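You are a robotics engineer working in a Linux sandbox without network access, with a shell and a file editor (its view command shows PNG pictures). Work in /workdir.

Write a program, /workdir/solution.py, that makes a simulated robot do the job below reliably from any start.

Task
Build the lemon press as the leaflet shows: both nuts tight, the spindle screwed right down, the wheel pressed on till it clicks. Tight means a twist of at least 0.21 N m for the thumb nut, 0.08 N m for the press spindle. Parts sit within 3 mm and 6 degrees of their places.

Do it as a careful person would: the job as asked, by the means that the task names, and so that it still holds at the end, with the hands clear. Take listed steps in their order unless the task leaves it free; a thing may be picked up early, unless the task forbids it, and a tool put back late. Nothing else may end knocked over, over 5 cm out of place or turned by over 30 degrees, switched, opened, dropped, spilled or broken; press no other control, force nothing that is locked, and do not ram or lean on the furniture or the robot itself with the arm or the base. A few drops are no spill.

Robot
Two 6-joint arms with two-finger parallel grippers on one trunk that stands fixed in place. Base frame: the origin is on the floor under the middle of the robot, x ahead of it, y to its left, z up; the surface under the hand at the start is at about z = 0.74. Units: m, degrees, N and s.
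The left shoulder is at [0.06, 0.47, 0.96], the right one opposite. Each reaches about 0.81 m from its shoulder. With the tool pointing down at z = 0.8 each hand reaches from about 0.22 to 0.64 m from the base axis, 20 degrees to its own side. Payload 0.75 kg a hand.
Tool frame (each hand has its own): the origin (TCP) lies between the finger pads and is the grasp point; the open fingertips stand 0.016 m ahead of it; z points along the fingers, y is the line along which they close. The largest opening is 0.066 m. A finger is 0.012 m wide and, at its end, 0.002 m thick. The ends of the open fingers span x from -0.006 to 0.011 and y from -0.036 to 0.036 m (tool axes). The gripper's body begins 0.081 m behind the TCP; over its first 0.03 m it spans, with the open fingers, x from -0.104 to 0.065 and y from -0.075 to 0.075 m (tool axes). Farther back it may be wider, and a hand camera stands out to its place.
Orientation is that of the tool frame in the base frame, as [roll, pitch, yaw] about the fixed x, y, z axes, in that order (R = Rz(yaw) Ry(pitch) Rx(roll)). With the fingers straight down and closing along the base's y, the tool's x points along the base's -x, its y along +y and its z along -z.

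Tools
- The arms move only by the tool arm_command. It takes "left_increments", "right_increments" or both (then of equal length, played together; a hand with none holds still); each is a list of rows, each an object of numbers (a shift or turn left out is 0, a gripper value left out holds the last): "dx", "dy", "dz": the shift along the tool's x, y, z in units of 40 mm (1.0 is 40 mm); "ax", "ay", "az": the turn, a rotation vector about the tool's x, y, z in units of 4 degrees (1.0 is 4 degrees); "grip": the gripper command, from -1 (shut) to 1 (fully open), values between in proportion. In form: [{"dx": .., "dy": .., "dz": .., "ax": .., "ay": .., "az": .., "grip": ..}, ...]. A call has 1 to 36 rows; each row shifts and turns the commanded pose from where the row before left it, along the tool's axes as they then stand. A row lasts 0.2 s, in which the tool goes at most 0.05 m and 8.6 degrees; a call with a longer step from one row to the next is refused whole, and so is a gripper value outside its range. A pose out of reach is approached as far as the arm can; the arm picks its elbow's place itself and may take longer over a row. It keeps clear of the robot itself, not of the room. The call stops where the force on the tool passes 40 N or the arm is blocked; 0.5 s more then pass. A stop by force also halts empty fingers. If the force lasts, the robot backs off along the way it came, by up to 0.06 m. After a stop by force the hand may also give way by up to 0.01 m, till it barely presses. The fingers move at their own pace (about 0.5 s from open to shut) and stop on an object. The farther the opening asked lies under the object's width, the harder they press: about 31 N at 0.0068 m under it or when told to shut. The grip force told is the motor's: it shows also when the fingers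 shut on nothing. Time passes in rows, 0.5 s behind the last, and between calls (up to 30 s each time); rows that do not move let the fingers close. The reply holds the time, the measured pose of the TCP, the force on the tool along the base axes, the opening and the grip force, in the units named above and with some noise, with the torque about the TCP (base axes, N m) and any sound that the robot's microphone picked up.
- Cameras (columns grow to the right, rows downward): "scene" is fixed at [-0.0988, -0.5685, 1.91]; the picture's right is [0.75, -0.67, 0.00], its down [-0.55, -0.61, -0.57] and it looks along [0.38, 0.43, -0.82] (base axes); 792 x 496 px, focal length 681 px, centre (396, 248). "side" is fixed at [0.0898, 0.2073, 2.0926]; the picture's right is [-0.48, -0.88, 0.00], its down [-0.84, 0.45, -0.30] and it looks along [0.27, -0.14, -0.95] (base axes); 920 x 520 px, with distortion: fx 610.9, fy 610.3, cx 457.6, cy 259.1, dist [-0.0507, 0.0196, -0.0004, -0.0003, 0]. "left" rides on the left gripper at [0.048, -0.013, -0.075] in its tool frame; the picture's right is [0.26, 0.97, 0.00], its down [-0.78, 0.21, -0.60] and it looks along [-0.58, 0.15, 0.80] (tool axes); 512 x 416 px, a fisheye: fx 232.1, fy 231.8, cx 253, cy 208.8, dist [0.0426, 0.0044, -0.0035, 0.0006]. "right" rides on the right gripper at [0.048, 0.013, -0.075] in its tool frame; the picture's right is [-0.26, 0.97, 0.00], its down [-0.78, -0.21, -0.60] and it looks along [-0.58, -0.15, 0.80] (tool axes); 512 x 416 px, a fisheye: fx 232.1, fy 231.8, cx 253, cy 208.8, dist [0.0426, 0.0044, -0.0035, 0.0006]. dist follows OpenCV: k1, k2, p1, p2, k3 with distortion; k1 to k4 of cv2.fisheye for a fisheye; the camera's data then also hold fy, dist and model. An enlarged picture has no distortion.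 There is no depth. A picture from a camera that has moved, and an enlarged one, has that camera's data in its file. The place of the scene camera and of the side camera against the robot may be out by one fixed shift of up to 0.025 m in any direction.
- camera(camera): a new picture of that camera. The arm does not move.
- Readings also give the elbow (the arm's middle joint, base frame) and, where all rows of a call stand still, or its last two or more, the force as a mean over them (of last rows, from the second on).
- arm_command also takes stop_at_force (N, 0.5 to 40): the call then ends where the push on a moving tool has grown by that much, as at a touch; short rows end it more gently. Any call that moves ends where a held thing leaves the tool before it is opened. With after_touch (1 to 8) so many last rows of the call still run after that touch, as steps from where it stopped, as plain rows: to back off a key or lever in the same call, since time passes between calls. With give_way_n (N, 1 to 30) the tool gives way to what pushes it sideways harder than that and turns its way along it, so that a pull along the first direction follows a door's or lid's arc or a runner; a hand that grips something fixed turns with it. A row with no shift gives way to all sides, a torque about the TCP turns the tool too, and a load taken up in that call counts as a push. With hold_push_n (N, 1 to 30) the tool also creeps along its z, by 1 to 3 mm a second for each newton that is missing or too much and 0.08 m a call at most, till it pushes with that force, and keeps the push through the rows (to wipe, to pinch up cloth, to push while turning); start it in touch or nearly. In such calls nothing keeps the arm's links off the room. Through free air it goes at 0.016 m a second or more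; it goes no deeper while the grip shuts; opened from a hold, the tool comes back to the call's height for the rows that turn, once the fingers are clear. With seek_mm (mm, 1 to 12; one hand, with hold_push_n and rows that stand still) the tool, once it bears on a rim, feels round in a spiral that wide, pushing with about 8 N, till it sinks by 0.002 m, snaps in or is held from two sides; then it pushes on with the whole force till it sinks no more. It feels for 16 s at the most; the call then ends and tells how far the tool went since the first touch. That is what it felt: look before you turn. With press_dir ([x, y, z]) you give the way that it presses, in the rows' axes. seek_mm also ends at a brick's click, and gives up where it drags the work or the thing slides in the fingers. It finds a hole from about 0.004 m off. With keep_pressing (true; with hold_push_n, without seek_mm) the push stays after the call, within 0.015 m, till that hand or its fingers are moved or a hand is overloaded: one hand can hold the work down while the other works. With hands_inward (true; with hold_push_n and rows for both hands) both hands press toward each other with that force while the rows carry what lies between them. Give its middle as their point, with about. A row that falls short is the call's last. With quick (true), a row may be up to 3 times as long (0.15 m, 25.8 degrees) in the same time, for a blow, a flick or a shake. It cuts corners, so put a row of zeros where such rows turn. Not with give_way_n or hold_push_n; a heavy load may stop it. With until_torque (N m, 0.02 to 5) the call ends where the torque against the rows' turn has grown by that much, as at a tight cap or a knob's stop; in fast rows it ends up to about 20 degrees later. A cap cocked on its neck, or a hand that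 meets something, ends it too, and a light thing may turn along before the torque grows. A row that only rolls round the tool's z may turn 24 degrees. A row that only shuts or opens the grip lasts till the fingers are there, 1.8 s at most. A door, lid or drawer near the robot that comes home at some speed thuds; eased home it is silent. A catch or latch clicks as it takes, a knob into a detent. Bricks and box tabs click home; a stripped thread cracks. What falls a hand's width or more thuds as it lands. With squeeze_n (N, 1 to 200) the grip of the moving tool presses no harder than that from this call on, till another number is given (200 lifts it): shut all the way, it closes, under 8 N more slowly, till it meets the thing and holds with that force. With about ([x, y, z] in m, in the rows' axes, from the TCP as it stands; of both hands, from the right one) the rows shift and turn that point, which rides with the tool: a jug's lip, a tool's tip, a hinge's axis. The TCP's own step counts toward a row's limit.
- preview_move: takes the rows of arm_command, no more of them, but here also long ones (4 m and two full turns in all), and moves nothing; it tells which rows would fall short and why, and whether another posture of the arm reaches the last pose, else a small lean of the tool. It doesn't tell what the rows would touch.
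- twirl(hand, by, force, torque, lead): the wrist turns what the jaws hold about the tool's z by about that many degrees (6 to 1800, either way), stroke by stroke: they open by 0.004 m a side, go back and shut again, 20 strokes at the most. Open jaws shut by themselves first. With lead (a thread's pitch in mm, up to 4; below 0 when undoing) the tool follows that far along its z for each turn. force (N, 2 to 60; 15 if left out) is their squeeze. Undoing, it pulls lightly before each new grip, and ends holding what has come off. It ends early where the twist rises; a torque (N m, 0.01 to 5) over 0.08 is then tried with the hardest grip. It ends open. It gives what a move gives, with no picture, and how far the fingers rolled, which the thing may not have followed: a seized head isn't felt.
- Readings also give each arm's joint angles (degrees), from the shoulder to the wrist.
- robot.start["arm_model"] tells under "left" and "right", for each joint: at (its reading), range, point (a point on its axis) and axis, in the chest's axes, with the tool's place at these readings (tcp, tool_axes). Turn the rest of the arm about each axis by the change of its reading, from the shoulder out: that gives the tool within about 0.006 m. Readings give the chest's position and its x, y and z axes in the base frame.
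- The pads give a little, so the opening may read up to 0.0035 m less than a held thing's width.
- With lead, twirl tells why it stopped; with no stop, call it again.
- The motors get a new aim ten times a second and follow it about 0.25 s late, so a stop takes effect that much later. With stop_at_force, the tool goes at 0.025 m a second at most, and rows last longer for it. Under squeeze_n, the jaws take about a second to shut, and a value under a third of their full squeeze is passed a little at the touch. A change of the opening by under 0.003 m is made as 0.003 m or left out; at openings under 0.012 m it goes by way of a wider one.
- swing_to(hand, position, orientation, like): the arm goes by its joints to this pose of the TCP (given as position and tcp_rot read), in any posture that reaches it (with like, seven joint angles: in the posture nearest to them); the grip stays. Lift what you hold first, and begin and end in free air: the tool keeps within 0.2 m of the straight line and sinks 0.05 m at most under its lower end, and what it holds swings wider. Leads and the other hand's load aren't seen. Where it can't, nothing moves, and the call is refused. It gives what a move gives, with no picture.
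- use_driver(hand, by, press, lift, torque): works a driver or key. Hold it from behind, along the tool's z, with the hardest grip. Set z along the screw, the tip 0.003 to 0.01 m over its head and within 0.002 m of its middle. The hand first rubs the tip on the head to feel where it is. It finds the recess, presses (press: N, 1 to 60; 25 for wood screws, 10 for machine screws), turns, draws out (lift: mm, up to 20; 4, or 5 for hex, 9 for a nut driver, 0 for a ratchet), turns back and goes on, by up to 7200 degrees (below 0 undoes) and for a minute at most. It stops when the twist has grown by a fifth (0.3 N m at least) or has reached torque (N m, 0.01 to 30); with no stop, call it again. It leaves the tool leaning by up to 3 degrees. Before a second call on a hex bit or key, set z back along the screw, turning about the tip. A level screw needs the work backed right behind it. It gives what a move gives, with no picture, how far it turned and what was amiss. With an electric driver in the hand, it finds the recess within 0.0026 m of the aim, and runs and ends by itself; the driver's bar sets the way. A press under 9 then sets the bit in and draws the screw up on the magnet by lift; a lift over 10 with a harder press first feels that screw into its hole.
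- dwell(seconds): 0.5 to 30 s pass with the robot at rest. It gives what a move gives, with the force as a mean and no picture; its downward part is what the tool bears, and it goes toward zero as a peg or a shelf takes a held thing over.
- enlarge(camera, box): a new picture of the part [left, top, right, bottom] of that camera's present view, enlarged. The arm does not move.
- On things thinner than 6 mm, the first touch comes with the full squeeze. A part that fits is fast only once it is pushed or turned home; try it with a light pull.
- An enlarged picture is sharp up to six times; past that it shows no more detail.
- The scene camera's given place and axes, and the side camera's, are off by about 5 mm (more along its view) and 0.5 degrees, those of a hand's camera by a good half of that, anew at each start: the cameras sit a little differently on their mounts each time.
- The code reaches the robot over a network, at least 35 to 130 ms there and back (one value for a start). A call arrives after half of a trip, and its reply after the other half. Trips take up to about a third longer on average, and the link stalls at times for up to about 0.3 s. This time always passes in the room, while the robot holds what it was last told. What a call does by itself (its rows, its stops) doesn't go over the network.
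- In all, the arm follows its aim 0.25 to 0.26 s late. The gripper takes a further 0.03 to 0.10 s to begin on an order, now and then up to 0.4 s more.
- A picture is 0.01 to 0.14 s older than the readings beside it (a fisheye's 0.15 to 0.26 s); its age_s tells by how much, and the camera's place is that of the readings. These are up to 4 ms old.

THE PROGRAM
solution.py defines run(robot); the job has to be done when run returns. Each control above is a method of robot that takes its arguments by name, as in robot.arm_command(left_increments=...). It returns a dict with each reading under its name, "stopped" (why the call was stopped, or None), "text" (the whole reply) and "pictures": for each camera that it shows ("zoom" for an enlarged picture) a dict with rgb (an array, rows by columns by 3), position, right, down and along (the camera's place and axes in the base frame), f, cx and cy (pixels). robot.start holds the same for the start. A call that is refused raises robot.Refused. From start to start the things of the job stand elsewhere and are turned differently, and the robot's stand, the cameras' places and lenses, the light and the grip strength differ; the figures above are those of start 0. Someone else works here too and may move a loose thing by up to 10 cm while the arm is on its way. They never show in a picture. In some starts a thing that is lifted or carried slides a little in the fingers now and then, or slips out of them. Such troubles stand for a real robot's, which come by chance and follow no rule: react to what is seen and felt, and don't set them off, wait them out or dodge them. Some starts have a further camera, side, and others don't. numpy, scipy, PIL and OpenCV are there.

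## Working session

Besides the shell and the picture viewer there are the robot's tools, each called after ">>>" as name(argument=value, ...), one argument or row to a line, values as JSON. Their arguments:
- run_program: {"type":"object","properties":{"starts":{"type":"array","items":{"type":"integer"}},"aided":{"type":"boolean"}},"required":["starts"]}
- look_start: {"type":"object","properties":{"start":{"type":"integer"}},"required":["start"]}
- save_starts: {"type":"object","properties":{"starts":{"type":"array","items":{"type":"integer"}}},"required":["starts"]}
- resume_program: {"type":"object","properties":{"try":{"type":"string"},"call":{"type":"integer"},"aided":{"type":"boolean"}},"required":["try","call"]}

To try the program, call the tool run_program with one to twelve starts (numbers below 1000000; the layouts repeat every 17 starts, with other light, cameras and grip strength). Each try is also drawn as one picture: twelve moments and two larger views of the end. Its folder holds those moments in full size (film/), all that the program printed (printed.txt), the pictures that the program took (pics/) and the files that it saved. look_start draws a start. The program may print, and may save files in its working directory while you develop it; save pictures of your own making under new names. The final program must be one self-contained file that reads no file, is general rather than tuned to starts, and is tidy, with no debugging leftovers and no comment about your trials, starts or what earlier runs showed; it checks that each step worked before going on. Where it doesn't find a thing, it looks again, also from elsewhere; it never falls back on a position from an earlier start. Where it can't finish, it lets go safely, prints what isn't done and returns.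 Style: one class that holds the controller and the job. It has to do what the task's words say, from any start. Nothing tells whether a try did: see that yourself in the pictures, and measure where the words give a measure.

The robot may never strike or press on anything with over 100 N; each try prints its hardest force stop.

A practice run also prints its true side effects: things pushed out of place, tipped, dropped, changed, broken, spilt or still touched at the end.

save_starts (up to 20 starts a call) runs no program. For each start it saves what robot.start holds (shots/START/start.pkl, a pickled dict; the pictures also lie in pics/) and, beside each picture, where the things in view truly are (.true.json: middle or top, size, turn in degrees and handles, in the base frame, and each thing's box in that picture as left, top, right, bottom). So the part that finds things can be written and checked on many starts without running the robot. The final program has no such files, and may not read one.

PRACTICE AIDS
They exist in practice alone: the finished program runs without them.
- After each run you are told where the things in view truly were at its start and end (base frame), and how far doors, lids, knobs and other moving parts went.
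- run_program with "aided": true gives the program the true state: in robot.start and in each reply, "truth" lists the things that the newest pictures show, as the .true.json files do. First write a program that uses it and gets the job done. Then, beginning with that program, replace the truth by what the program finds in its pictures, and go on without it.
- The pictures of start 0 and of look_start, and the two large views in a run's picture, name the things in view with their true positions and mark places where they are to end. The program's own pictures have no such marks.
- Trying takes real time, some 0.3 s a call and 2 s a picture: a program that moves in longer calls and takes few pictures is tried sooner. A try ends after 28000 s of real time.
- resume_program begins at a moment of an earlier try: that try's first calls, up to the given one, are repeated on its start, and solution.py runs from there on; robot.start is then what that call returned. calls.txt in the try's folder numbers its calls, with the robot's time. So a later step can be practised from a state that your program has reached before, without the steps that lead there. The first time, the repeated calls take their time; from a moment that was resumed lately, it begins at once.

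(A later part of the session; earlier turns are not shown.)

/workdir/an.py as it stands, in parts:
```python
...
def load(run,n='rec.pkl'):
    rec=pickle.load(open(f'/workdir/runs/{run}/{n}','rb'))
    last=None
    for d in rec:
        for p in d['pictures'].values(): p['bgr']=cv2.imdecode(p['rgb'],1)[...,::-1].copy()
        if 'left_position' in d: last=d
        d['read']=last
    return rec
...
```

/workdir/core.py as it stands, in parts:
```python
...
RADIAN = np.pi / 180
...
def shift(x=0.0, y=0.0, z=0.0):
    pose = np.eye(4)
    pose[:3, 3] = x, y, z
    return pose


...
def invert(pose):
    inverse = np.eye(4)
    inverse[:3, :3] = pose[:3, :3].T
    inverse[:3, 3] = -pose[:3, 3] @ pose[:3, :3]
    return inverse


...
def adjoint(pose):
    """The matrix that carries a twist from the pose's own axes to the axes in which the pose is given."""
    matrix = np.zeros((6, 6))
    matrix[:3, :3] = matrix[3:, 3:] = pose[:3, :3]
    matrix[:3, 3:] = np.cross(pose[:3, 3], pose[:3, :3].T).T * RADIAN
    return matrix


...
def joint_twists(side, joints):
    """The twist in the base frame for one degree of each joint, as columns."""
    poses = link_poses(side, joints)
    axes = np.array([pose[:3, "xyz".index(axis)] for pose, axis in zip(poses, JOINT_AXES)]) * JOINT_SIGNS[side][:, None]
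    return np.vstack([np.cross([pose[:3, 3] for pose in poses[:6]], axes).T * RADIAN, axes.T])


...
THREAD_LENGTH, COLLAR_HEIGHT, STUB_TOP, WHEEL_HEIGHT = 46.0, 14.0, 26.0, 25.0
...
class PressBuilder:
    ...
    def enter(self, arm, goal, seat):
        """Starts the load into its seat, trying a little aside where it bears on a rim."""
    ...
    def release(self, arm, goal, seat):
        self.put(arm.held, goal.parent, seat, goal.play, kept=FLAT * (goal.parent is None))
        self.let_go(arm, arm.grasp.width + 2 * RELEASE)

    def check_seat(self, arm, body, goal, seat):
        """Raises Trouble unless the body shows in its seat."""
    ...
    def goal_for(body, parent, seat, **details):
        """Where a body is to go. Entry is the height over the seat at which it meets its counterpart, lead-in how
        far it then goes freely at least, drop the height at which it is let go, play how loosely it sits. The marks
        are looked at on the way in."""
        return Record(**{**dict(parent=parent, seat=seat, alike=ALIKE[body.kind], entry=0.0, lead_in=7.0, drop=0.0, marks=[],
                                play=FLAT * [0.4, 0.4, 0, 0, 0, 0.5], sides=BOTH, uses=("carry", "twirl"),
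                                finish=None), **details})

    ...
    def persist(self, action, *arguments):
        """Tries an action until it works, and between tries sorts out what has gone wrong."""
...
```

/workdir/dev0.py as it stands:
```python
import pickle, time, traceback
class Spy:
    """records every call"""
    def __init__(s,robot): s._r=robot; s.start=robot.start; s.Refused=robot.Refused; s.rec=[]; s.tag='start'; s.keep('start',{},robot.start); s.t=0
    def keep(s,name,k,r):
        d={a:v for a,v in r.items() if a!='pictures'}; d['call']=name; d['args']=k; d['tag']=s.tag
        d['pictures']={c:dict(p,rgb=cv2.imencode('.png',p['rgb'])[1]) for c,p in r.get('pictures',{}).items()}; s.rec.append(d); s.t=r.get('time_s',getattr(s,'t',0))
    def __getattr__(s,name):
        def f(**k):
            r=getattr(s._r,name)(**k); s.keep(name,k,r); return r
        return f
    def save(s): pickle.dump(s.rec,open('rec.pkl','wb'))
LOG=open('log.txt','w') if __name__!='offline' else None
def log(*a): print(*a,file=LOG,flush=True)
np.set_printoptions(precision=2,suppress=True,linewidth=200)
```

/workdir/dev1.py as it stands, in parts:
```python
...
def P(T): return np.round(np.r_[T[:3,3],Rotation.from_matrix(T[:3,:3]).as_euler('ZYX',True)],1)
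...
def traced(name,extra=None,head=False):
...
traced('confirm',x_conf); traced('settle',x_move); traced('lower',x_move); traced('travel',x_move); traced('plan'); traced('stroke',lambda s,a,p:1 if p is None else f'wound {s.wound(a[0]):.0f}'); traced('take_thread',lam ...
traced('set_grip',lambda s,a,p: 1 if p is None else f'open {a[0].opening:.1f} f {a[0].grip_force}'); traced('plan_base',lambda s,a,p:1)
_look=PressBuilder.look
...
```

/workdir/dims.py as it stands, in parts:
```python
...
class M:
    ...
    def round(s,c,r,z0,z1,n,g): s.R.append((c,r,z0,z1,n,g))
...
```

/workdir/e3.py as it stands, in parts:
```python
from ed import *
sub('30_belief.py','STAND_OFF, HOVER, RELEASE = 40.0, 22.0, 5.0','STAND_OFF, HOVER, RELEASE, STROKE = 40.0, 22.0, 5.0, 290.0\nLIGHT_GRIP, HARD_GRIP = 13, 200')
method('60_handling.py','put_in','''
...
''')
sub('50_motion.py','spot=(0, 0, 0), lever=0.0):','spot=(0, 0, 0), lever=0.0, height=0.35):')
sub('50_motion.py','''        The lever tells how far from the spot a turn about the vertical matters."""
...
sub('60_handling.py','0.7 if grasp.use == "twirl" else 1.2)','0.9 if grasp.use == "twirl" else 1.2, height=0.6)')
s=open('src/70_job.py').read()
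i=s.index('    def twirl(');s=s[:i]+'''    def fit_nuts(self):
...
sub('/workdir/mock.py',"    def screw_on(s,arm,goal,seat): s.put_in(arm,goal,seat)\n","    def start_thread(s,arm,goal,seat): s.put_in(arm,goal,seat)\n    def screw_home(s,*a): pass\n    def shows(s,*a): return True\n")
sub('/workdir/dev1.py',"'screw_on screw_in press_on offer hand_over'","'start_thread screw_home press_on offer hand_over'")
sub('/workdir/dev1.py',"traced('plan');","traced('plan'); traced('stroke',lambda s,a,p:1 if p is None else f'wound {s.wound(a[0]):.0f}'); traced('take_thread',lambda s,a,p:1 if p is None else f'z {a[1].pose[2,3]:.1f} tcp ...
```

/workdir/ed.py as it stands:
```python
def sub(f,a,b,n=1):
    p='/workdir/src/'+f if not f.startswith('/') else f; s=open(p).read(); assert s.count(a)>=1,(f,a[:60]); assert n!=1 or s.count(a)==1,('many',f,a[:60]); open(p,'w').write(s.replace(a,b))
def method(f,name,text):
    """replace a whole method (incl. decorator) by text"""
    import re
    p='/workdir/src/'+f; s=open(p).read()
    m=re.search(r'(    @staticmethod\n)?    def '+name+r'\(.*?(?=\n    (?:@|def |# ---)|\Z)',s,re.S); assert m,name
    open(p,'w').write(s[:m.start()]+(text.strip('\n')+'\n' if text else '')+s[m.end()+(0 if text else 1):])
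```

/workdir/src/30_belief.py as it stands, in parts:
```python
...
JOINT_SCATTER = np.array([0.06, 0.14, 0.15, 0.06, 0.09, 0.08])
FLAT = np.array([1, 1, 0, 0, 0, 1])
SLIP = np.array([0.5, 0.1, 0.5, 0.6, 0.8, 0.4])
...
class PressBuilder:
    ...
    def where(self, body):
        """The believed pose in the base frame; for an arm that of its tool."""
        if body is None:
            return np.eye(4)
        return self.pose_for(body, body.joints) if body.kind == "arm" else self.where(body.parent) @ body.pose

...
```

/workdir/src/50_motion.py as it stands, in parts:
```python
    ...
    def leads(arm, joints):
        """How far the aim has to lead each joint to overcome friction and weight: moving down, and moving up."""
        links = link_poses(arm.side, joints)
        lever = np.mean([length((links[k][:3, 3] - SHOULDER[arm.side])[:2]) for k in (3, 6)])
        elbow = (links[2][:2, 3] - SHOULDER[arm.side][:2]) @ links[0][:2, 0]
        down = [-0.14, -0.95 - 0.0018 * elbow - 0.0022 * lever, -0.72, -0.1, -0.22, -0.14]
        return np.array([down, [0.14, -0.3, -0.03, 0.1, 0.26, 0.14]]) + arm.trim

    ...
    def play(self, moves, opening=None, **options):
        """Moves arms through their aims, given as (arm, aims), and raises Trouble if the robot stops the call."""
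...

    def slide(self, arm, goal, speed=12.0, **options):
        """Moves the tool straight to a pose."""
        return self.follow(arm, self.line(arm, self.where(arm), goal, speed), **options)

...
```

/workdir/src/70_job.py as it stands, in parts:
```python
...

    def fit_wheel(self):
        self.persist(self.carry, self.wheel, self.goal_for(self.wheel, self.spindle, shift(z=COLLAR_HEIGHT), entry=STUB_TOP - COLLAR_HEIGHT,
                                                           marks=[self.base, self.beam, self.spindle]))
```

```bash
cd /workdir && cat > /tmp/e.py <<'E'
from ed import *
sub('50_motion.py','''    def slide(self, arm, goal''','''    def push(self, arm, point, force):
        """Presses straight down at a point, by leading each joint as far as its softness asks."""
        levers = (adjoint(shift(*-point)) @ joint_twists(arm.side, arm.joints))[2] / RADIAN / 1000
        aim = arm.joints + self.leads(arm, arm.joints).mean(axis=0) - force * levers / STIFFNESS
        return self.play([(arm, np.linspace(arm.aim, aim, 5)[1:])])

    def slide(self, arm, goal''')
sub('30_belief.py','FLAT = np','STIFFNESS = np.array([0.75, 2.5, 3.0, 0.18, 0.65, 0.18])\nFLAT = np')
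sub('70_job.py','''    def fit_wheel(self):
        self.persist(self.carry, self.wheel, self.goal_for(self.wheel, self.spindle, shift(z=COLLAR_HEIGHT), entry=STUB_TOP - COLLAR_HEIGHT,
                                                           marks=[self.base, self.beam, self.spindle]))''',
'''    def press_on(self, arm, goal, seat):
        """Sets the load on its peg and presses ever harder until it clicks."""
        body = arm.held
        self.enter(arm, goal, seat)
        for force in (8, 14, 20, 26, 32):
            if "click" in self.push(arm, self.where(body)[:3, 3], force)["text"]:
                break
        self.push(arm, self.where(body)[:3, 3], 0)
        self.release(arm, goal, seat)
        self.check_seat(arm, body, goal, seat)

    def fit_wheel(self):
        self.persist(self.carry, self.wheel, self.goal_for(self.wheel, self.spindle, shift(z=COLLAR_HEIGHT), entry=STUB_TOP - COLLAR_HEIGHT,
                                                           lead_in=4.0, marks=[self.base, self.beam, self.spindle], finish=self.press_on))''')
sub('/workdir/dev1.py',"traced('set_grip'","""def x_push(s,a,p):
    if p is None: return 1
    r=s.robot.rec[-1]; arm=a[0]
    return f"F {r[arm.side+'_force']} T {r[arm.side+'_ft_torque']} lead {(arm.aim-arm.joints).round(2)} tcp {P(s.where(arm))} load {P(invert(s.where(s.base))@s.where(arm.held)) if arm.held else ''} "+' | '.join(l for l in r['text'].splitlines() if not l.startswith(('left','right','chest','time')))
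traced('push',x_push); traced('roll',x_push); traced('set_grip'""")
E
python3 /tmp/e.py; cat > cfg.py <<'E'
RESUME='/workdir/runs/011_start0/after_fit_beam_499.pkl'
STEPS='fit_nuts fit_spindle fit_wheel'.split()
E
python3 - <<'E'
import pickle,sys
sys.path.insert(0,'/workdir')
d=pickle.load(open('/workdir/runs/011_start0/after_fit_beam_499.pkl','rb')); print(d.keys()); print(vars(d['arms']['left']).keys())
E
python3 build.py dev0.py dev1.py cfg.py
```

```text
dict_keys(['robot', 'covariance', 'bodies', 'clutter', 'shapes', 'arms', 'base', 'rack', 'pan', 'stand', 'beam', 'wheel', 'hoop', 'ram', 'nuts', 'spindle', 'staves', 'tubes', 'lost', 'latest', 'obs', 'front', 'left_edge'])
dict_keys(['kind', 'side', 'errors', 'joints', 'opening', 'held', 'grasp', 'parked', 'aim', 'aim_known', 'heading', 'trim', 'table_colour', 'states', 'parent', 'camera', 'palm', 'fingers', 'grip_force'])
```

>>> resume_program(
  try="011_start0",
  call=499,
)

```text
start 0: the program ran to its end; ended at 1417 s after 476 calls; force stops 3, the hardest at 43 N; side effects: none; picture: runs/016_start0/film.png
truly, at the start (base frame, m): press base middle [0.472, -0.002, 0.808], turned -91.0 degrees; juice pan middle [0.352, -0.215, 0.75], turned -93.0 degrees; stave middle [0.392, 0.359, 0.777], turned -98.0 degrees; stave middle [0.388, 0.325, 0.777], turned -98.0 degrees; stave middle [0.383, 0.291, 0.777], turned -98.0 degrees; stave middle [0.378, 0.258, 0.777], turned -98.0 degrees; stave middle [0.374, 0.224, 0.777], turned -98.0 degrees; stave middle [0.444, 0.352, 0.777], turned -98.0 degrees; stave middle [0.439, 0.318, 0.777], turned -98.0 degrees; stave middle [0.435, 0.284, 0.777], turned -98.0 degrees; stave middle [0.43, 0.251, 0.777], turned -98.0 degrees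; stave middle [0.425, 0.217, 0.777], turned -98.0 degrees; spacer tube middle [0.652, -0.284, 0.792], turned -102.0 degrees; spacer tube middle [0.641, -0.338, 0.792], turned -102.0 degrees; hoop middle [0.54, 0.233, 0.747], turned -82.0 degrees; press ram middle [0.587, 0.356, 0.774], turned 172.0 degrees
truly, at the end (base frame, m): press base middle [0.375, 0.033, 0.808], turned -89.0 degrees; juice pan middle [0.387, 0.033, 0.762], turned 91.0 degrees; stave middle [0.388, -0.005, 0.788], turned -161.0 degrees; stave middle [0.363, -0.006, 0.788], turned -17.0 degrees; stave middle [0.343, 0.008, 0.788], turned -53.0 degrees; stave middle [0.335, 0.032, 0.788], turned -89.0 degrees; stave middle [0.341, 0.055, 0.788], turned -125.0 degrees; stave middle [0.361, 0.07, 0.788], turned -161.0 degrees; stave middle [0.406, 0.057, 0.788], turned -53.0 degrees; stave middle [0.414, 0.033, 0.788], turned -88.0 degrees; spacer tube middle [0.373, 0.126, 0.798], turned -58.0 degrees; hoop middle [0.373, 0.032, 0.816], turned -108.0 degrees; press ram middle [0.376, 0.032, 0.802], turned 127.0 degrees; cross beam middle [0.374, 0.032, 0.854], turned -89.0 degrees; thumb nut middle [0.373, 0.126, 0.871], turned -51.0 degrees; thumb nut middle [0.377, -0.06, 0.871], turned -173.0 degrees
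EXC fit_wheel Trouble('the wheel cannot be found')
real 1269 robot 1417.2
```

```bash
cd /workdir && grep -v "set_grip\|settle\|travel\| confirm" runs/016_start0/log.txt | cut -c1-230 | awk 'NR<60' 
```

```text
===== fit_nuts 0 t 0 real 0 cpu 1
[0] plan nut -> <left cost 0.65 tilt 0/0 twirl>  
[0 t0]> pick L nut .
 [1 t715]> close_in L nut .
[10] plan nut -> <left cost 0.67 tilt 1/0 twirl>  
[12 t732]> start_thread L . [-93.    0.  123.8  90.    0.    0. ]
 [14 t739]> line_up L . [-93.    0.  123.8 -87.1   0.    0. ] (0,0)
 [21] lower L -> 3.85 miss [ 1.3 -0.4  3.8] n2 
 [21 t747]> line_up L . [-93.    0.  123.8 -87.1   0.    0. ] (0,0)
 [28] lower L -> -0.57 miss [-0.   0.8 -0.6] n1 
 [30] lower L -> 2.32 miss [0.1 0.7 2.3] n2 
 [31] roll L ->  F [-1.3, 1.2, 7.1] T [0.06, -0.02, 0.06] lead [-0.15 -0.05  0.36 -0.1  -0.74 -0.42] tcp [ 368.2  122.2  887.   -15.2    0.4 -178.9] load [-93.1  -0.5 129.9 -16.4   0.9   0.9]  
[34 t762]> screw_home nut .
 [35] roll L ->  F [-0.7, 1.3, 1.3] T [-0.04, -0.01, -0.03] lead [-0.22 -0.69  0.1  -0.02 -0.24  0.08] tcp [367.6 122.4 880.5 -86.7   1.5 179.8] load   
 [38] take_thread L nut -> None z 131.6 tcp [-0.3  0.1 20.1] 
 [39] roll L ->  F [2.0, -1.7, -2.5] T [-0.07, -0.03, 0.01] lead [-0.23 -2.3   0.04 -0.17 -0.21 -0.91] tcp [ 367.   122.4  891.9  -14.9    0.1 -179.2] load   
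 [39] stroke L -> 0.01 wound 288 
 [41] roll L ->  F [1.7, -1.0, -0.8] T [0.03, 0.03, -0.02] lead [-0.24 -2.17  0.07  0.16 -0.41  0.46] tcp [ 367.5  123.3  893.2  -87.4    1.  -179.6] load   
 [47] take_thread L nut -> None z 130.7 tcp [-1.4  0.2 16.2] 
 [48] roll L ->  F [2.7, -4.4, -1.3] T [-0.05, -0.03, 0.08] lead [-0.45 -2.18  0.06 -0.14 -0.13 -0.57] tcp [ 366.3  122.8  887.   -15.8   -0.4 -180. ] load   
 [48] stroke L -> 0.08 wound 290 
 [50] roll L ->  F [-0.2, 0.4, -2.0] T [-0.09, -0.09, -0.03] lead [-0.32 -2.09  0.01  0.1  -0.3   0.59] tcp [ 367.1  124.6  887.5  -87.     0.1 -179.5] load   
 [56] take_thread L nut -> None z 129.5 tcp [-0.8  0.2 19.5] 
 [57] roll L ->  F [0.9, -1.2, 0.2] T [-0.04, -0.08, 0.03] lead [-0.3  -1.94  0.04 -0.03 -0.31 -0.33] tcp [366.5 122.7 888.8 -15.4  -0.4 179.6] load   
 [57] stroke L -> 0.03 wound 289 
 [59] roll L ->  F [0.8, -0.1, -2.0] T [-0.06, -0.1, -0.02] lead [-0.23 -1.92  0.1   0.   -0.39  0.84] tcp [ 367.1  123.1  889.3  -86.8   -0.5 -179.7] load   
 [65] take_thread L nut -> None z 128.5 tcp [-0.7  0.1 16.5] 
 [66] roll L ->  F [1.3, -1.8, 0.0] T [-0.04, 0.05, 0.0] lead [-0.18 -2.1   0.1   0.   -0.25 -0.71] tcp [366.9 122.9 885.4 -15.4  -1.  179. ] load   
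 [66] stroke L -> 0.00 wound 290 
 [68] roll L ->  F [1.6, -2.0, -0.6] T [0.09, 0.07, -0.01] lead [-0.22 -1.99  0.02  0.1  -0.31  0.76] tcp [ 366.6  123.3  885.9  -86.8   -1.1 -179.3] load   
 [74] take_thread L nut -> None z 127.6 tcp [ 0.3 -0.  18.8] 
 [75] roll L ->  F [-0.2, -1.0, 0.3] T [-0.02, 0.1, 0.03] lead [-0.14 -1.87 -0.02 -0.1  -0.34 -0.72] tcp [367.2 122.9 886.6 -15.2  -1.2 178.9] load   
 [75] stroke L -> 0.03 wound 290 
 [77] roll L ->  F [0.3, 0.3, -1.7] T [-0.06, -0.11, 0.0] lead [-0.23 -1.83  0.07  0.01 -0.42  0.92] tcp [ 367.1  122.4  887.4  -87.    -1.4 -179.1] load   
 [81] take_thread L nut -> None z 126.5 tcp [-0.3 -0.1 15.1] 
 [82] roll L ->  F [0.0, 0.5, 1.7] T [-0.09, 0.07, 0.05] lead [-0.29 -0.52  0.06 -0.02 -0.17 -0.74] tcp [367.2 122.7 881.2 -15.   -1.  179.4] load   
 [82] stroke L -> 0.05 wound 289 
 [84] roll L ->  F [-2.2, 2.5, 0.9] T [0.0, -0.02, 0.01] lead [-0.26 -0.58  0.04  0.02 -0.4   0.98] tcp [ 366.8  123.7  880.7  -86.8   -0.6 -179.4] load   
 [87] take_thread L nut -> None z 125.8 tcp [ 0.3 -0.2 18.8] 
 [88] roll L ->  F [2.2, 5.5, 3.5] T [0.02, -0.03, -0.08] lead [0. 0. 0. 0. 0. 0.] tcp [374.1 129.7 885.8  46.6  -0.7 178.5] load  stopped in row 12 (left hand): the torque grew by the amount asked; the commanded pose is now the m
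 [88] stroke L -> 0.13 wound 228 
 [91] roll L ->  F [-1.4, 1.2, 0.8] T [0.03, -0.04, 0.0] lead [-0.08 -0.43 -0.21 -0.09 -0.13  0.79] tcp [ 371.8  130.7  881.3  -86.3   -0.  -179. ] load   
 [97] take_thread L nut -> None z 125.0 tcp [ 0.2  0.  15.7] 
 [98] roll L ->  F [-0.7, 0.0, 0.2] T [-0.02, 0.01, 0.32] lead [-0.02 -1.25 -0.29 -0.16 -0.14 -1.23] tcp [ 367.2  122.8  880.7  -86.7   -1.2 -179.2] load   
 [98] stroke L -> 0.32 wound 1 
 [99] roll L ->  F [-0.3, -0.4, 0.0] T [0.0, 0.01, 0.37] lead [ 0.02 -1.23 -0.32 -0.27 -0.09 -1.54] tcp [ 367.2  122.7  880.7  -88.3   -1.3 -179.2] load   
 [99] stroke L -> 0.37 wound 2 
 [100] roll L ->  F [-0.1, 0.5, -0.8] T [0.0, 0.18, 0.0] lead [ 0.03 -1.21 -0.34 -0.28 -0.08  0.22] tcp [ 367.2  122.8  880.7  -88.5   -1.3 -179.2] load   
[103] plan nut -> <right cost 0.63 tilt 0/0 twirl>  cpu0.7
[103 t872]> pick R nut .
 [105 t878]> close_in R nut .
[117] plan nut -> <right cost 0.61 tilt 0/1 twirl>  
[119 t898]> start_thread R . [ 93.    0.  123.8  90.    0.    0. ]
 [121 t904]> line_up R . [  93.     0.   123.8 -164.3    0.     0. ] (0,0)
 [128] lower R -> -0.21 miss [-0.5  0.5 -0.2] n1 
 [130] lower R -> 2.83 miss [-0.4  0.3  2.8] n2 
 [131] roll R ->  F [3.0, 2.9, 0.8] T [-0.17, 0.16, 0.02] lead [-0.08 -1.92 -0.22  0.15 -0.12  0.53] tcp [372.  -63.7 888.1  87.8  -0.1 178.5] load [ 93.7   0.3 131.8 -93.6   1.    0.7]  
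[134 t920]> screw_home nut .
 [135] roll R ->  F [1.3, 1.8, -0.4] T [0.04, 0.05, 0.0] lead [-0.09 -1.89 -0.16  0.2  -0.18 -0.93] tcp [372.1 -63.6 888.7  17.   -1.5 179.6] load   
```

View /workdir/runs/016_start0/film.png

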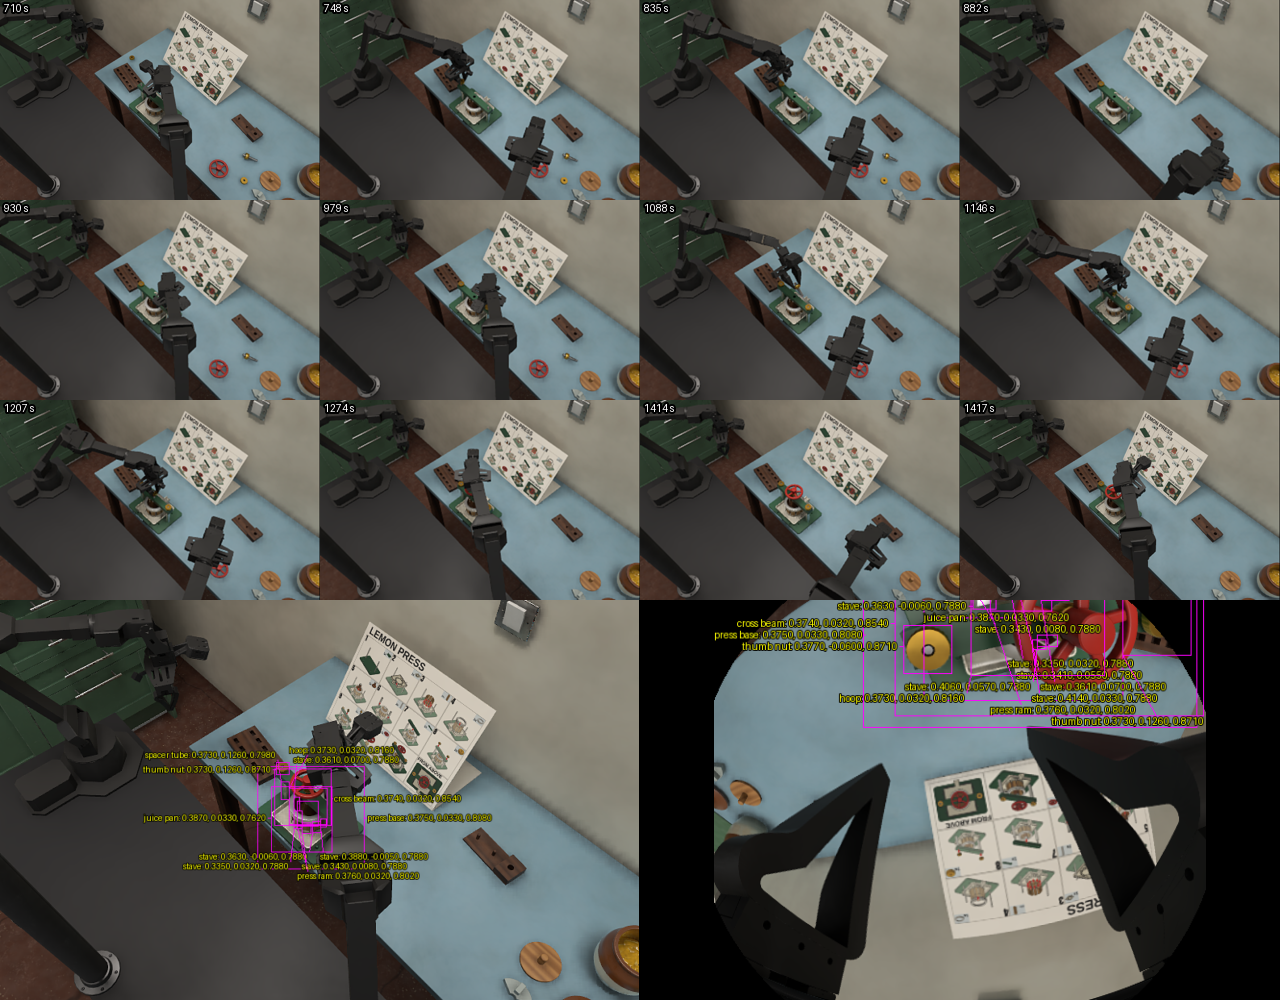

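```bash
cd /workdir; grep -n "stroke R\|stopped" runs/016_start0/log.txt | cut -c1-330 | sed 's/F \[.*load//' | head -30; sed -n '/===== fit_spindle/,/===== fit_wheel/p' runs/016_start0/log.txt | grep -v "set_grip\|settle" | cut -c1-200 | head -90
```

```text
100: [88] roll L ->    stopped in row 12 (left hand): the torque grew by the amount asked; the commanded pose is now the measured one 
155: [139] stroke R -> 0 wound 289 
164: [144] stroke R -> 0 wound 289 
173: [153] stroke R -> 0.02 wound 289 
182: [162] stroke R -> 0.01 wound 289 
191: [171] stroke R -> 0.07 wound 289 
200: [180] stroke R -> 0.00 wound 289 
208: [189] roll R ->    stopped in row 9 (right hand): the torque grew by the amount asked; the commanded pose is now the measured one 
209: [189] stroke R -> 0.13 wound 177 
218: [199] stroke R -> 0.23 wound 0 
220: [200] stroke R -> 0.24 wound 2 
222: [201] stroke R -> 0.28 wound 4 
224: [202] stroke R -> 0.31 wound 6 
226: [203] stroke R -> 0.25 wound 8 
228: [204] stroke R -> 0.33 wound 10 
230: [205] stroke R -> 0.26 wound 12 
232: [206] stroke R -> 0.27 wound 14 
234: [207] stroke R -> 0.22 wound 16 
236: [208] stroke R -> 0.22 wound 18 
238: [209] stroke R -> 0.20 wound 20 
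240: [210] stroke R -> 0.26 wound 22 
242: [211] stroke R -> 0.32 wound 24 
363: [331] roll L ->    stopped in row 9 (left hand): the torque grew by the amount asked; the commanded pose is now the measured one 
430: TROUBLE push the arm was stopped: stopped in row 4 (right hand): the force on the tool passed its limit at 43 N (the readings are from after the stop); the commanded pose is now the measured one
450: TROUBLE push the arm was stopped: stopped in row 3 (right hand): the force on the tool passed its limit at 40 N (the readings are from after the stop); the commanded pose is now the measured one
477: TROUBLE push the arm was stopped: stopped in row 4 (right hand): the force on the tool passed its limit at 41 N (the readings are from after the stop); the commanded pose is now the measured one
492:  TROUBLE settle the arm was stopped: stopped in row 3 (right hand): the held thing left the tool; the commanded pose is now the measured one
===== fit_spindle 215 t 1037.8 real 588 cpu 12
[215] plan spindle -> <right cost 1.88 tilt 1/35 offer>  
[215 t1038]> pick R spindle .
 [215 t1038]> close_in R spindle .
  [217] travel R -> None miss [0.4 0.8 1.9] n2 
  [218] confirm spindle -> True [ 0.4 -0.1 -0.9 -0.4 -0.   0. ] [0.79, [1.0, 0.82, 0.87]] 
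  [220] confirm spindle -> True [ 0.3 -0.2 -0.2 -0.1 -0.   0. ] [0.83, [1.0, 0.79, 0.82]] 
 [228] confirm spindle -> True [0.2 0.1 0.2 0.4 0.2 0. ] [0.93, [0.81, 0.73, 0.84]] 
[228] plan spindle -> <right cost 1.86 tilt 0/35 offer>  
[229] travel R -> None miss [-1.  -0.4 -4.4] n1 
[230] confirm spindle -> True [-0.4  0.   0.2 -0.1  0.5 -0. ] [0.89, [0.84, 0.75, 0.15]] 
[230 t1063]> offer R . [368.5   0.  945.   90.   45.   -0. ]
[230] plan spindle -> <left cost 1.70 tilt 46/0 twirl>  
[230 t1063]> pick L spindle .
 [230 t1063]> close_in L spindle .
  [232] travel L -> None miss [ 1.2  3.8 -2. ] n2 
  [233] confirm spindle -> True [-0.6 -0.1 -1.5  0.1 -2.2  0. ] [0.86, [0.96, 0.59, 0.41]] 
  [235] confirm spindle -> True [ 0.5  0.1 -0.7  0.3 -0.9  0. ] [0.87, [0.96, 0.57, 0.43]] 
 [246] travel R -> None miss [-0.2  0.1  1.9] n2 
 [247] confirm spindle -> True [ 0.4 -0.4  0.4 -1.  -0.8 -0. ] [0.9, [0.89, 0.59, 0.49]] 
[247] plan spindle -> <left cost 0.02 tilt 43/2 twirl>  
[248] travel L -> None miss [-0.6  1.   0.5] n1 
[249] confirm spindle -> True [-0.1 -0.2 -0.2 -0.4  0.1 -0. ] [0.82, [0.6, 0.5, 0.26]] 
[249] confirm base -> True [-0.   1.   0.1  0.1  0.  -0.7] [0.78, [0.84, 0.64, 0.38]] 
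[249] confirm beam -> True [-0.1  0.3  0.1  0.  -0.  -0.2] [0.94, [0.72, 0.79, 0.16]] 
[249 t1092]> start_thread L . [  0.    0.  140.8 180.    0.    0. ]
 [250] travel L -> None miss [-1.3  1.3 -4.3] n1 
 [251] confirm spindle -> True [ 0.4  0.2 -0.1  0.5 -0.7  0. ] [0.9, [0.59, 0.55, 0.26]] 
 [251] confirm base -> True [ 0.4 -0.   0.4  0.  -0.1 -0.3] [0.82, [0.76, 0.59, 0.5]] 
 [251] confirm beam -> True [-0.1 -0.  -0.2  0.  -0.  -0.1] [0.89, [0.66, 0.76, 0.08]] 
 [251 t1099]> line_up L . [  0.    0.  140.8  -3.8   0.    0. ] (0,0)
  [253] confirm spindle -> True [ 0.   0.1 -0.1  0.2 -0.3  0. ] [0.89, [0.57, 0.53, 0.3]] 
  [253] confirm base -> True [-0.3  0.1  0.1  0.   0.  -0.1] [0.86, [0.76, 0.54, 0.47]] 
  [253] confirm beam -> True [-0.1 -0.  -0.1 -0.  -0.  -0. ] [0.89, [0.63, 0.76, 0.11]] 
 [254] lower L -> 0.16 miss [-1.3  0.1  0.2] n1 
 [256] lower L -> 1.20 miss [ 0.5 -1.8  1.2] n2 
 [257] roll L ->  F [0.4, -2.9, 1.5] T [0.07, 0.15, -0.02] lead [-0.53 -0.55 -0.86 -0.3   0.37 -0.76] tcp [ 368.7   28.1  914.6  -22.1    0.3 -177.6] load [  1.2   0.5 156.   66.5  -2.1   1.7]  
 [258] confirm spindle -> True [-0.   0.1  0.2  0.1  0.7  0. ] [0.89, [0.75, 0.61, 0.0]] 
[260 t1109]> screw_home spindle .
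 [261] roll L ->  F [2.7, -2.1, 2.7] T [0.1, 0.09, 0.01] lead [-0.23 -0.67 -0.75  0.14  0.28  0.51] tcp [ 372.3   30.5  914.1  -93.7    2.8 -179.3] load   
 [262] confirm base -> True [ 0.1  0.  -0.1 -0.  -0.   0.1] [0.89, [0.78, 0.69, 0.38]] 
 [262] confirm spindle -> True [ 0.5 -0.7 -5.5  0.1  0.1 -0. ] [0.83, [0.78, 0.36, 0.14]] 
 [267] take_thread L spindle -> None z 150.8 tcp [ 1.   0.3 18.1] 
 [268] roll L ->  F [-2.7, 1.5, 0.4] T [-0.03, -0.11, 0.02] lead [-0.17 -0.63 -0.6   0.05  0.15 -0.77] tcp [ 369.3   27.8  907.5  -22.     1.5 -177.8] load   
 [268] stroke L -> 0.02 wound 289 
 [270] roll L ->  F [2.7, -1.8, 0.6] T [0.06, 0.03, 0.0] lead [-0.06 -0.55 -1.1  -0.06  0.53  1.04] tcp [369.5  28.7 905.6 -93.7   2.5 179.1] load   
 [271] confirm base -> True [-0.3  0.4 -0.   0.   0.   0. ] [0.91, [0.76, 0.71, 0.35]] 
 [271] confirm spindle -> True [ 0.1 -0.3 -1.   0.1  0.  -0. ] [0.85, [0.72, 0.36, 0.24]] 
 [276] take_thread L spindle -> None z 149.8 tcp [ 0.1  0.2 16. ] 
 [277] roll L ->  F [-4.9, 7.6, -0.7] T [-0.04, -0.17, 0.04] lead [-0.08 -0.8  -0.44  0.03  0.02 -0.47] tcp [ 368.6   27.9  905.6  -21.4    2.4 -177.7] load   
 [277] stroke L -> 0.04 wound 289 
 [279] roll L ->  F [1.2, -1.4, 1.0] T [0.06, 0.01, -0.02] lead [-0.12 -0.79 -0.79 -0.    0.43  0.5 ] tcp [368.2  27.6 903.9 -93.3   2.8 178.5] load   
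 [280] confirm base -> True [-0.   0.4 -0.1  0.  -0.  -0.2] [0.89, [0.74, 0.69, 0.31]] 
 [280] confirm spindle -> True [ 0.1 -0.1 -1.6 -0.   0.  -0. ] [0.87, [0.75, 0.35, 0.26]] 
 [285] take_thread L spindle -> None z 148.2 tcp [ 0.3  0.4 19.2] 
 [286] roll L ->  F [1.0, -1.2, 2.7] T [0.06, -0.05, 0.06] lead [-0.21 -0.93 -0.57  0.08  0.12 -0.82] tcp [ 368.7   27.9  907.3  -21.5    2.3 -177.3] load   
 [286] stroke L -> 0.06 wound 289 
 [288] roll L ->  F [2.6, -3.7, 1.0] T [0.1, 0.12, -0.02] lead [-0.15 -0.79 -0.99  0.07  0.43  0.49] tcp [368.9  28.6 906.4 -93.5   3.2 178.7] load   
 [289] confirm base -> True [-0.2  0.6 -0.1  0.  -0.   0.1] [0.86, [0.75, 0.68, 0.29]] 
 [289] confirm spindle -> True [ 0.1 -0.3 -1.6  0.1  0.  -0. ] [0.86, [0.71, 0.36, 0.19]] 
 [294] take_thread L spindle -> None z 146.6 tcp [-0.7 -0.3 18.3] 
 [295] roll L ->  F [0.7, -1.6, 0.3] T [-0.1, 0.01, 0.02] lead [-0.14 -2.02 -1.13 -0.1   0.42 -0.76] tcp [368.   28.8 905.5 -22.   -1.3 180. ] load   
 [295] stroke L -> 0.02 wound 289 
 [297] roll L ->  F [2.8, -6.2, 0.1] T [0.1, 0.08, 0.04] lead [-0.17 -1.89 -0.76  0.09  0.26  0.68] tcp [ 369.    28.1  908.6  -93.7   -0.6 -178.4] load   
 [298] confirm base -> True [-0.1  0.1  0.5 -0.  -0.   0.3] [0.88, [0.76, 0.7, 0.4]] 
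 [298] confirm spindle -> True [ 0.1 -0.2 -1.8  0.   0.  -0. ] [0.82, [0.66, 0.29, 0.05]] 
 [303] take_thread L spindle -> None z 144.8 tcp [-1.3  0.  13.9] 
 [304] roll L ->  F [2.1, -4.0, 0.2] T [-0.17, 0.01, 0.03] lead [-0.19 -1.81 -0.96 -0.02  0.6  -0.65] tcp [367.5  29.1 899.8 -21.8  -1.9 179.7] load   
 [304] stroke L -> 0.03 wound 289 
 [306] roll L ->  F [-0.7, 1.2, -2.1] T [-0.06, -0.11, -0.02] lead [-0.17 -1.77 -0.82 -0.05  0.21  0.83] tcp [ 367.2   29.7  900.9  -94.    -0.7 -178.5] load   
 [307] confirm base -> True [ 0.2 -0.   0.3  0.  -0.   0.1] [0.87, [0.74, 0.71, 0.37]] 
 [307] confirm spindle -> True [-0.1 -0.  -1.4 -0.  -0.   0. ] [0.86, [0.55, 0.29, 0.09]] 
 [312] take_thread L spindle -> None z 143.5 tcp [-0.1 -0.3 18.5] 
 [313] roll L ->  F [1.6, -2.5, -0.3] T [-0.02, 0.07, 0.01] lead [-0.14 -1.62 -0.82 -0.05  0.23 -0.54] tcp [367.9  29.2 902.4 -21.8  -2.  179.6] load   
 [313] stroke L -> 0.01 wound 289 
 [315] roll L ->  F [3.7, -5.2, 0.0] T [0.16, 0.06, 0.01] lead [-0.12 -1.57 -0.73  0.03  0.16  0.95] tcp [ 368.4   29.3  903.3  -93.6   -1.  -178.2] load   
 [316] confirm base -> True [ 0.1  0.6 -0.1  0.  -0.  -0.1] [0.9, [0.74, 0.73, 0.39]] 
 [316] confirm spindle -> True [-0.1 -0.1 -1.4 -0.  -0.   0. ] [0.86, [0.66, 0.3, 0.03]] 
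 [321] take_thread L spindle -> None z 142.1 tcp [-0.3 -0.4 16.8] 
 [322] roll L ->  F [0.3, -0.5, -0.1] T [-0.14, 0.0, -0.03] lead [-0.13 -1.86 -0.68 -0.03  0.19 -0.49] tcp [368.   29.3 899.1 -21.8  -2.3 179.4] load   
 [322] stroke L -> 0 wound 289 
 [324] roll L ->  F [3.7, -4.5, 0.1] T [0.08, 0.05, 0.0] lead [-0.12 -1.74 -0.98 -0.19  0.54  1.02] tcp [ 367.7   29.   898.6  -93.8   -1.5 -178. ] load   
 [325] confirm base -> True [ 0.1  0.2  0.1  0.  -0.  -0. ] [0.85, [0.73, 0.74, 0.38]] 
 [325] confirm spindle -> True [-0.1 -0.1 -1.5 -0.   0.   0. ] [0.89, [0.59, 0.32, 0.05]] 
 [330] take_thread L spindle -> None z 140.6 tcp [ 1.  -0.5 18.9] 
 [331] roll L ->  F [-1.6, 1.6, 1.2] T [-0.04, -0.11, -0.12] lead [0. 0. 0. 0. 0. 0.] tcp [368.1  29.4 899.3 113.6   2.4 178.8] load  stopped in row 9 (left hand): the torque grew by the amount asked;
 [331] stroke L -> 0.13 wound 153 
 [334] roll L ->  F [-1.9, 2.9, 0.1] T [-0.07, -0.05, 0.03] lead [ 0.   -0.6  -0.2  -0.   -0.17  0.82] tcp [ 366.8   31.2  892.6  -93.7   -0.8 -178.5] load   
 [335] confirm base -> True [ 0.1  0.3  0.1 -0.  -0.   0.2] [0.89, [0.69, 0.75, 0.35]] 
 [335] confirm spindle -> True [ 0.1 -0.1 -0.4 -0.   0.  -0. ] [0.89, [0.59, 0.29, 0.1]] 
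```

```bash
cd /workdir && sed -n '/===== fit_wheel/,$p' runs/016_start0/log.txt | cut -c1-420 | head -64
```

```text
===== fit_wheel 357 t 1251.2 real 960 cpu 19
[357] plan wheel -> <right cost 0.85 tilt 15/15 carry>  
[357 t1251]> pick R wheel .
 [359] travel L -> None miss [ 1.  -0.1  1.2] n2 
 [359 t1256]> close_in R wheel .
  [361] travel R -> None miss [1.1 0.2 2. ] n2 
  [362] confirm wheel -> True [ 0.3  0.7  0.1  0.  -0.   0. ] [0.77, [0.89, 0.8, 0.48]] 
  [364] confirm wheel -> True [ 0.2  0.1 -0.2 -0.   0.   0. ] [0.77, [0.8, 0.77, 0.45]] 
  [364] settle R -> None miss [1.  1.3 1.8] n0 
  [366] settle R -> None miss [-0.2  0.3 -0.3] n1 
  [367] set_grip R ->  open 22.7 f 30.9 
 [369] confirm wheel -> True [ 0.1 -0.3  0.1 -0.2 -0.2  0. ] [0.71, [0.66, 0.78, 0.51]] 
[369] plan wheel -> <right cost 0.46 tilt 15/15 carry>  
[370] travel R -> None miss [-0.6 -0.3 -4.5] n1 
[371] confirm wheel -> True [-0.  -0.  -0.2  0.1 -0.2  0. ] [0.69, [0.64, 0.63, 0.31]] 
[371] confirm base -> True [-0.   1.  -0.2  0.   0.  -0.3] [0.89, [0.82, 0.75, 0.23]] 
[371] confirm beam -> True [ 0.   0.1 -0.1 -0.   0.   0. ] [0.78, [0.9, 0.63, 0.14]] 
[371] confirm spindle -> False [0. 0. 0. 0. 0. 0.] [0.64, [0.76, 0.18, 0.05]] 
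[371 t1274]> press_on R . [   0.    0.   14. -165.    0.    0.]
 [371 t1274]> line_up R . [   0.    0.   14. -165.    0.    0.] (0,0)
  [373] confirm wheel -> True [ 0.  -0.  -0.1 -0.1  0.1  0. ] [0.67, [0.65, 0.64, 0.31]] 
  [373] confirm base -> True [-0.   0.3  0.1  0.   0.  -0.1] [0.91, [0.78, 0.68, 0.22]] 
  [373] confirm beam -> True [-0.  -0.1 -0.   0.  -0.   0. ] [0.88, [0.76, 0.63, 0.2]] 
  [373] confirm spindle -> False [0. 0. 0. 0. 0. 0.] [0.69, [0.61, 0.22, 0.08]] 
  [377] settle R -> None miss [-0.3  0.3  2.4] n4 
 [378] lower R -> 1.83 miss [0.6 0.7 1.8] n1 
 [379] push R ->  F [-0.6, -1.6, 2.3] T [0.32, -0.19, 0.04] lead [ 0.18 -0.1   0.11  0.31  0.71 -0.01] tcp [ 367.9   28.1  925.4 -133.5   14.2 -179.8] load [   1.4   -1.4  156.7 -165.     0.3    0.6]  
 [380] push R ->  F [7.6, 8.6, 21.5] T [0.0, -0.12, -0.01] lead [0.14 1.59 1.45 0.92 0.91 0.14] tcp [ 368.    28.2  925.  -133.5   14.1 -179.9] load [   1.3   -1.4  156.4 -165.     0.3    0.8]  
 [381] push R ->  F [5.1, 5.1, 22.7] T [0.24, -0.27, 0.02] lead [ 0.29  2.83  2.03  0.67  1.15 -0.16] tcp [ 367.1   27.5  922.  -134.1   13.4  179.4] load [   2.    -2.8  153.3 -165.5    0.     1.7]  
 TROUBLE push the arm was stopped: stopped in row 4 (right hand): the force on the tool passed its limit at 43 N (the readings are from after the stop); the commanded pose is now the measured one
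[382 t1289]> recover
 [383] confirm wheel -> True [ 1.1 -1.6  5.1 -2.1 -0.  -0. ] [0.45, 0.76, [0.54, 0.66, 0.34]] 
[383] plan wheel -> <right cost 0.43 tilt 13/13 carry>  
[385] travel R -> None miss [-0.1 -0.4 -0.8] n2 
[386] confirm wheel -> True [ 0.  -0.  -0.1 -0.2 -0.1  0. ] [0.67, [0.56, 0.65, 0.31]] 
[386] confirm base -> True [ 0.2  0.2  0.   0.  -0.  -0.1] [0.88, [0.81, 0.7, 0.22]] 
[386] confirm beam -> True [-0.   0.   0.1  0.   0.   0. ] [0.8, [0.88, 0.64, 0.13]] 
[386] confirm spindle -> False [0. 0. 0. 0. 0. 0.] [0.69, [0.8, 0.13, 0.0]] 
[386 t1292]> press_on R . [   0.    0.   14. -165.    0.    0.]
 [386 t1292]> line_up R . [   0.    0.   14. -165.    0.    0.] (0,0)
  [388] confirm wheel -> True [ 0.  -0.  -0.  -0.  -0.1  0. ] [0.68, [0.58, 0.63, 0.35]] 
  [388] confirm base -> True [ 0.2  0.2 -0.1 -0.  -0.  -0. ] [0.85, [0.78, 0.74, 0.23]] 
  [388] confirm beam -> True [ 0.1  0.  -0.1 -0.   0.   0. ] [0.84, [0.68, 0.64, 0.17]] 
  [388] confirm spindle -> False [0. 0. 0. 0. 0. 0.] [0.76, [0.58, 0.19, 0.1]] 
  [389] settle R -> None miss [-0.1 -0.5 -0.6] n1 
 [390] lower R -> -1.71 miss [-0.4 -0.7 -1.7] n1 
 [391] push R ->  F [6.4, 8.3, 6.9] T [-0.01, 0.04, 0.02] lead [0.11 0.18 0.23 0.27 0.86 0.04] tcp [ 366.9   26.6  921.2 -133.7   12.5  179. ] load [   1.3   -1.6  157.4 -164.9    0.     0.3] stops so far: 1, the hardest at 43 N 
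 [392] push R ->  F [8.6, 10.8, 19.3] T [0.22, -0.11, 0.02] lead [ 0.18  1.73  1.12  0.4   1.15 -0.11] tcp [ 367.    26.6  920.7 -134.    12.5  178.7] load [   1.2   -1.6  156.9 -165.1   -0.2    0.4] stops so far: 1, the hardest at 43 N 
 [393] push R ->  F [8.9, 11.8, 27.2] T [0.27, -0.28, -0.01] lead [0.12 3.13 1.9  0.62 1.47 0.04] tcp [ 366.8   26.8  920.6 -134.1   12.5  178.5] load [   0.9   -1.8  156.8 -165.2   -0.4    0.5] stops so far: 1, the hardest at 43 N 
 TROUBLE push the arm was stopped: stopped in row 3 (right hand): the force on the tool passed its limit at 40 N (the readings are from after the stop); the commanded pose is now the measured one
[394 t1302]> recover
 [395] confirm wheel -> True [ 0.  -0.1  0.1 -0.4 -0.1 -0. ] [0.72, [0.53, 0.65, 0.35]] 
[395] plan wheel -> <right cost 0.46 tilt 13/12 carry>  
[397] travel R -> None miss [ -1.5  -1.8 -24. ] n2 
[398] confirm wheel -> True [ 0.2 -0.1 -0.1 -1.7 -1.2  0. ] [0.75, [0.55, 0.63, 0.33]] 
[398] confirm base -> True [ 0.8 -0.5 -0.  -0.  -0.1  0. ] [0.93, [0.79, 0.67, 0.21]] 
[398] confirm beam -> True [-0.1  0.1 -0.1 -0.   0.   0.1] [0.85, [0.6, 0.62, 0.2]] 
[398] confirm spindle -> False [0. 0. 0. 0. 0. 0.] [0.51] 
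[398 t1306]> press_on R . [   0.    0.   14. -165.    0.    0.]
 [398 t1306]> line_up R . [   0.    0.   14. -165.    0.    0.] (0,0)
  [400] confirm wheel -> True [ 0.1  0.  -0.2 -0.3 -0.2  0. ] [0.81, [0.54, 0.66, 0.36]] 
  [400] confirm base -> True [-0.1  0.3  0.2  0.   0.  -0.1] [1.0, [0.81, 0.64, 0.24]] 
  [400] confirm beam -> True [ 0.  0. -0. -0.  0.  0.] [0.88, [0.63, 0.64, 0.15]] 
  [400] confirm spindle -> False [0. 0. 0. 0. 0. 0.] [0.61, [0.61, 0.18, 0.08]] 
```

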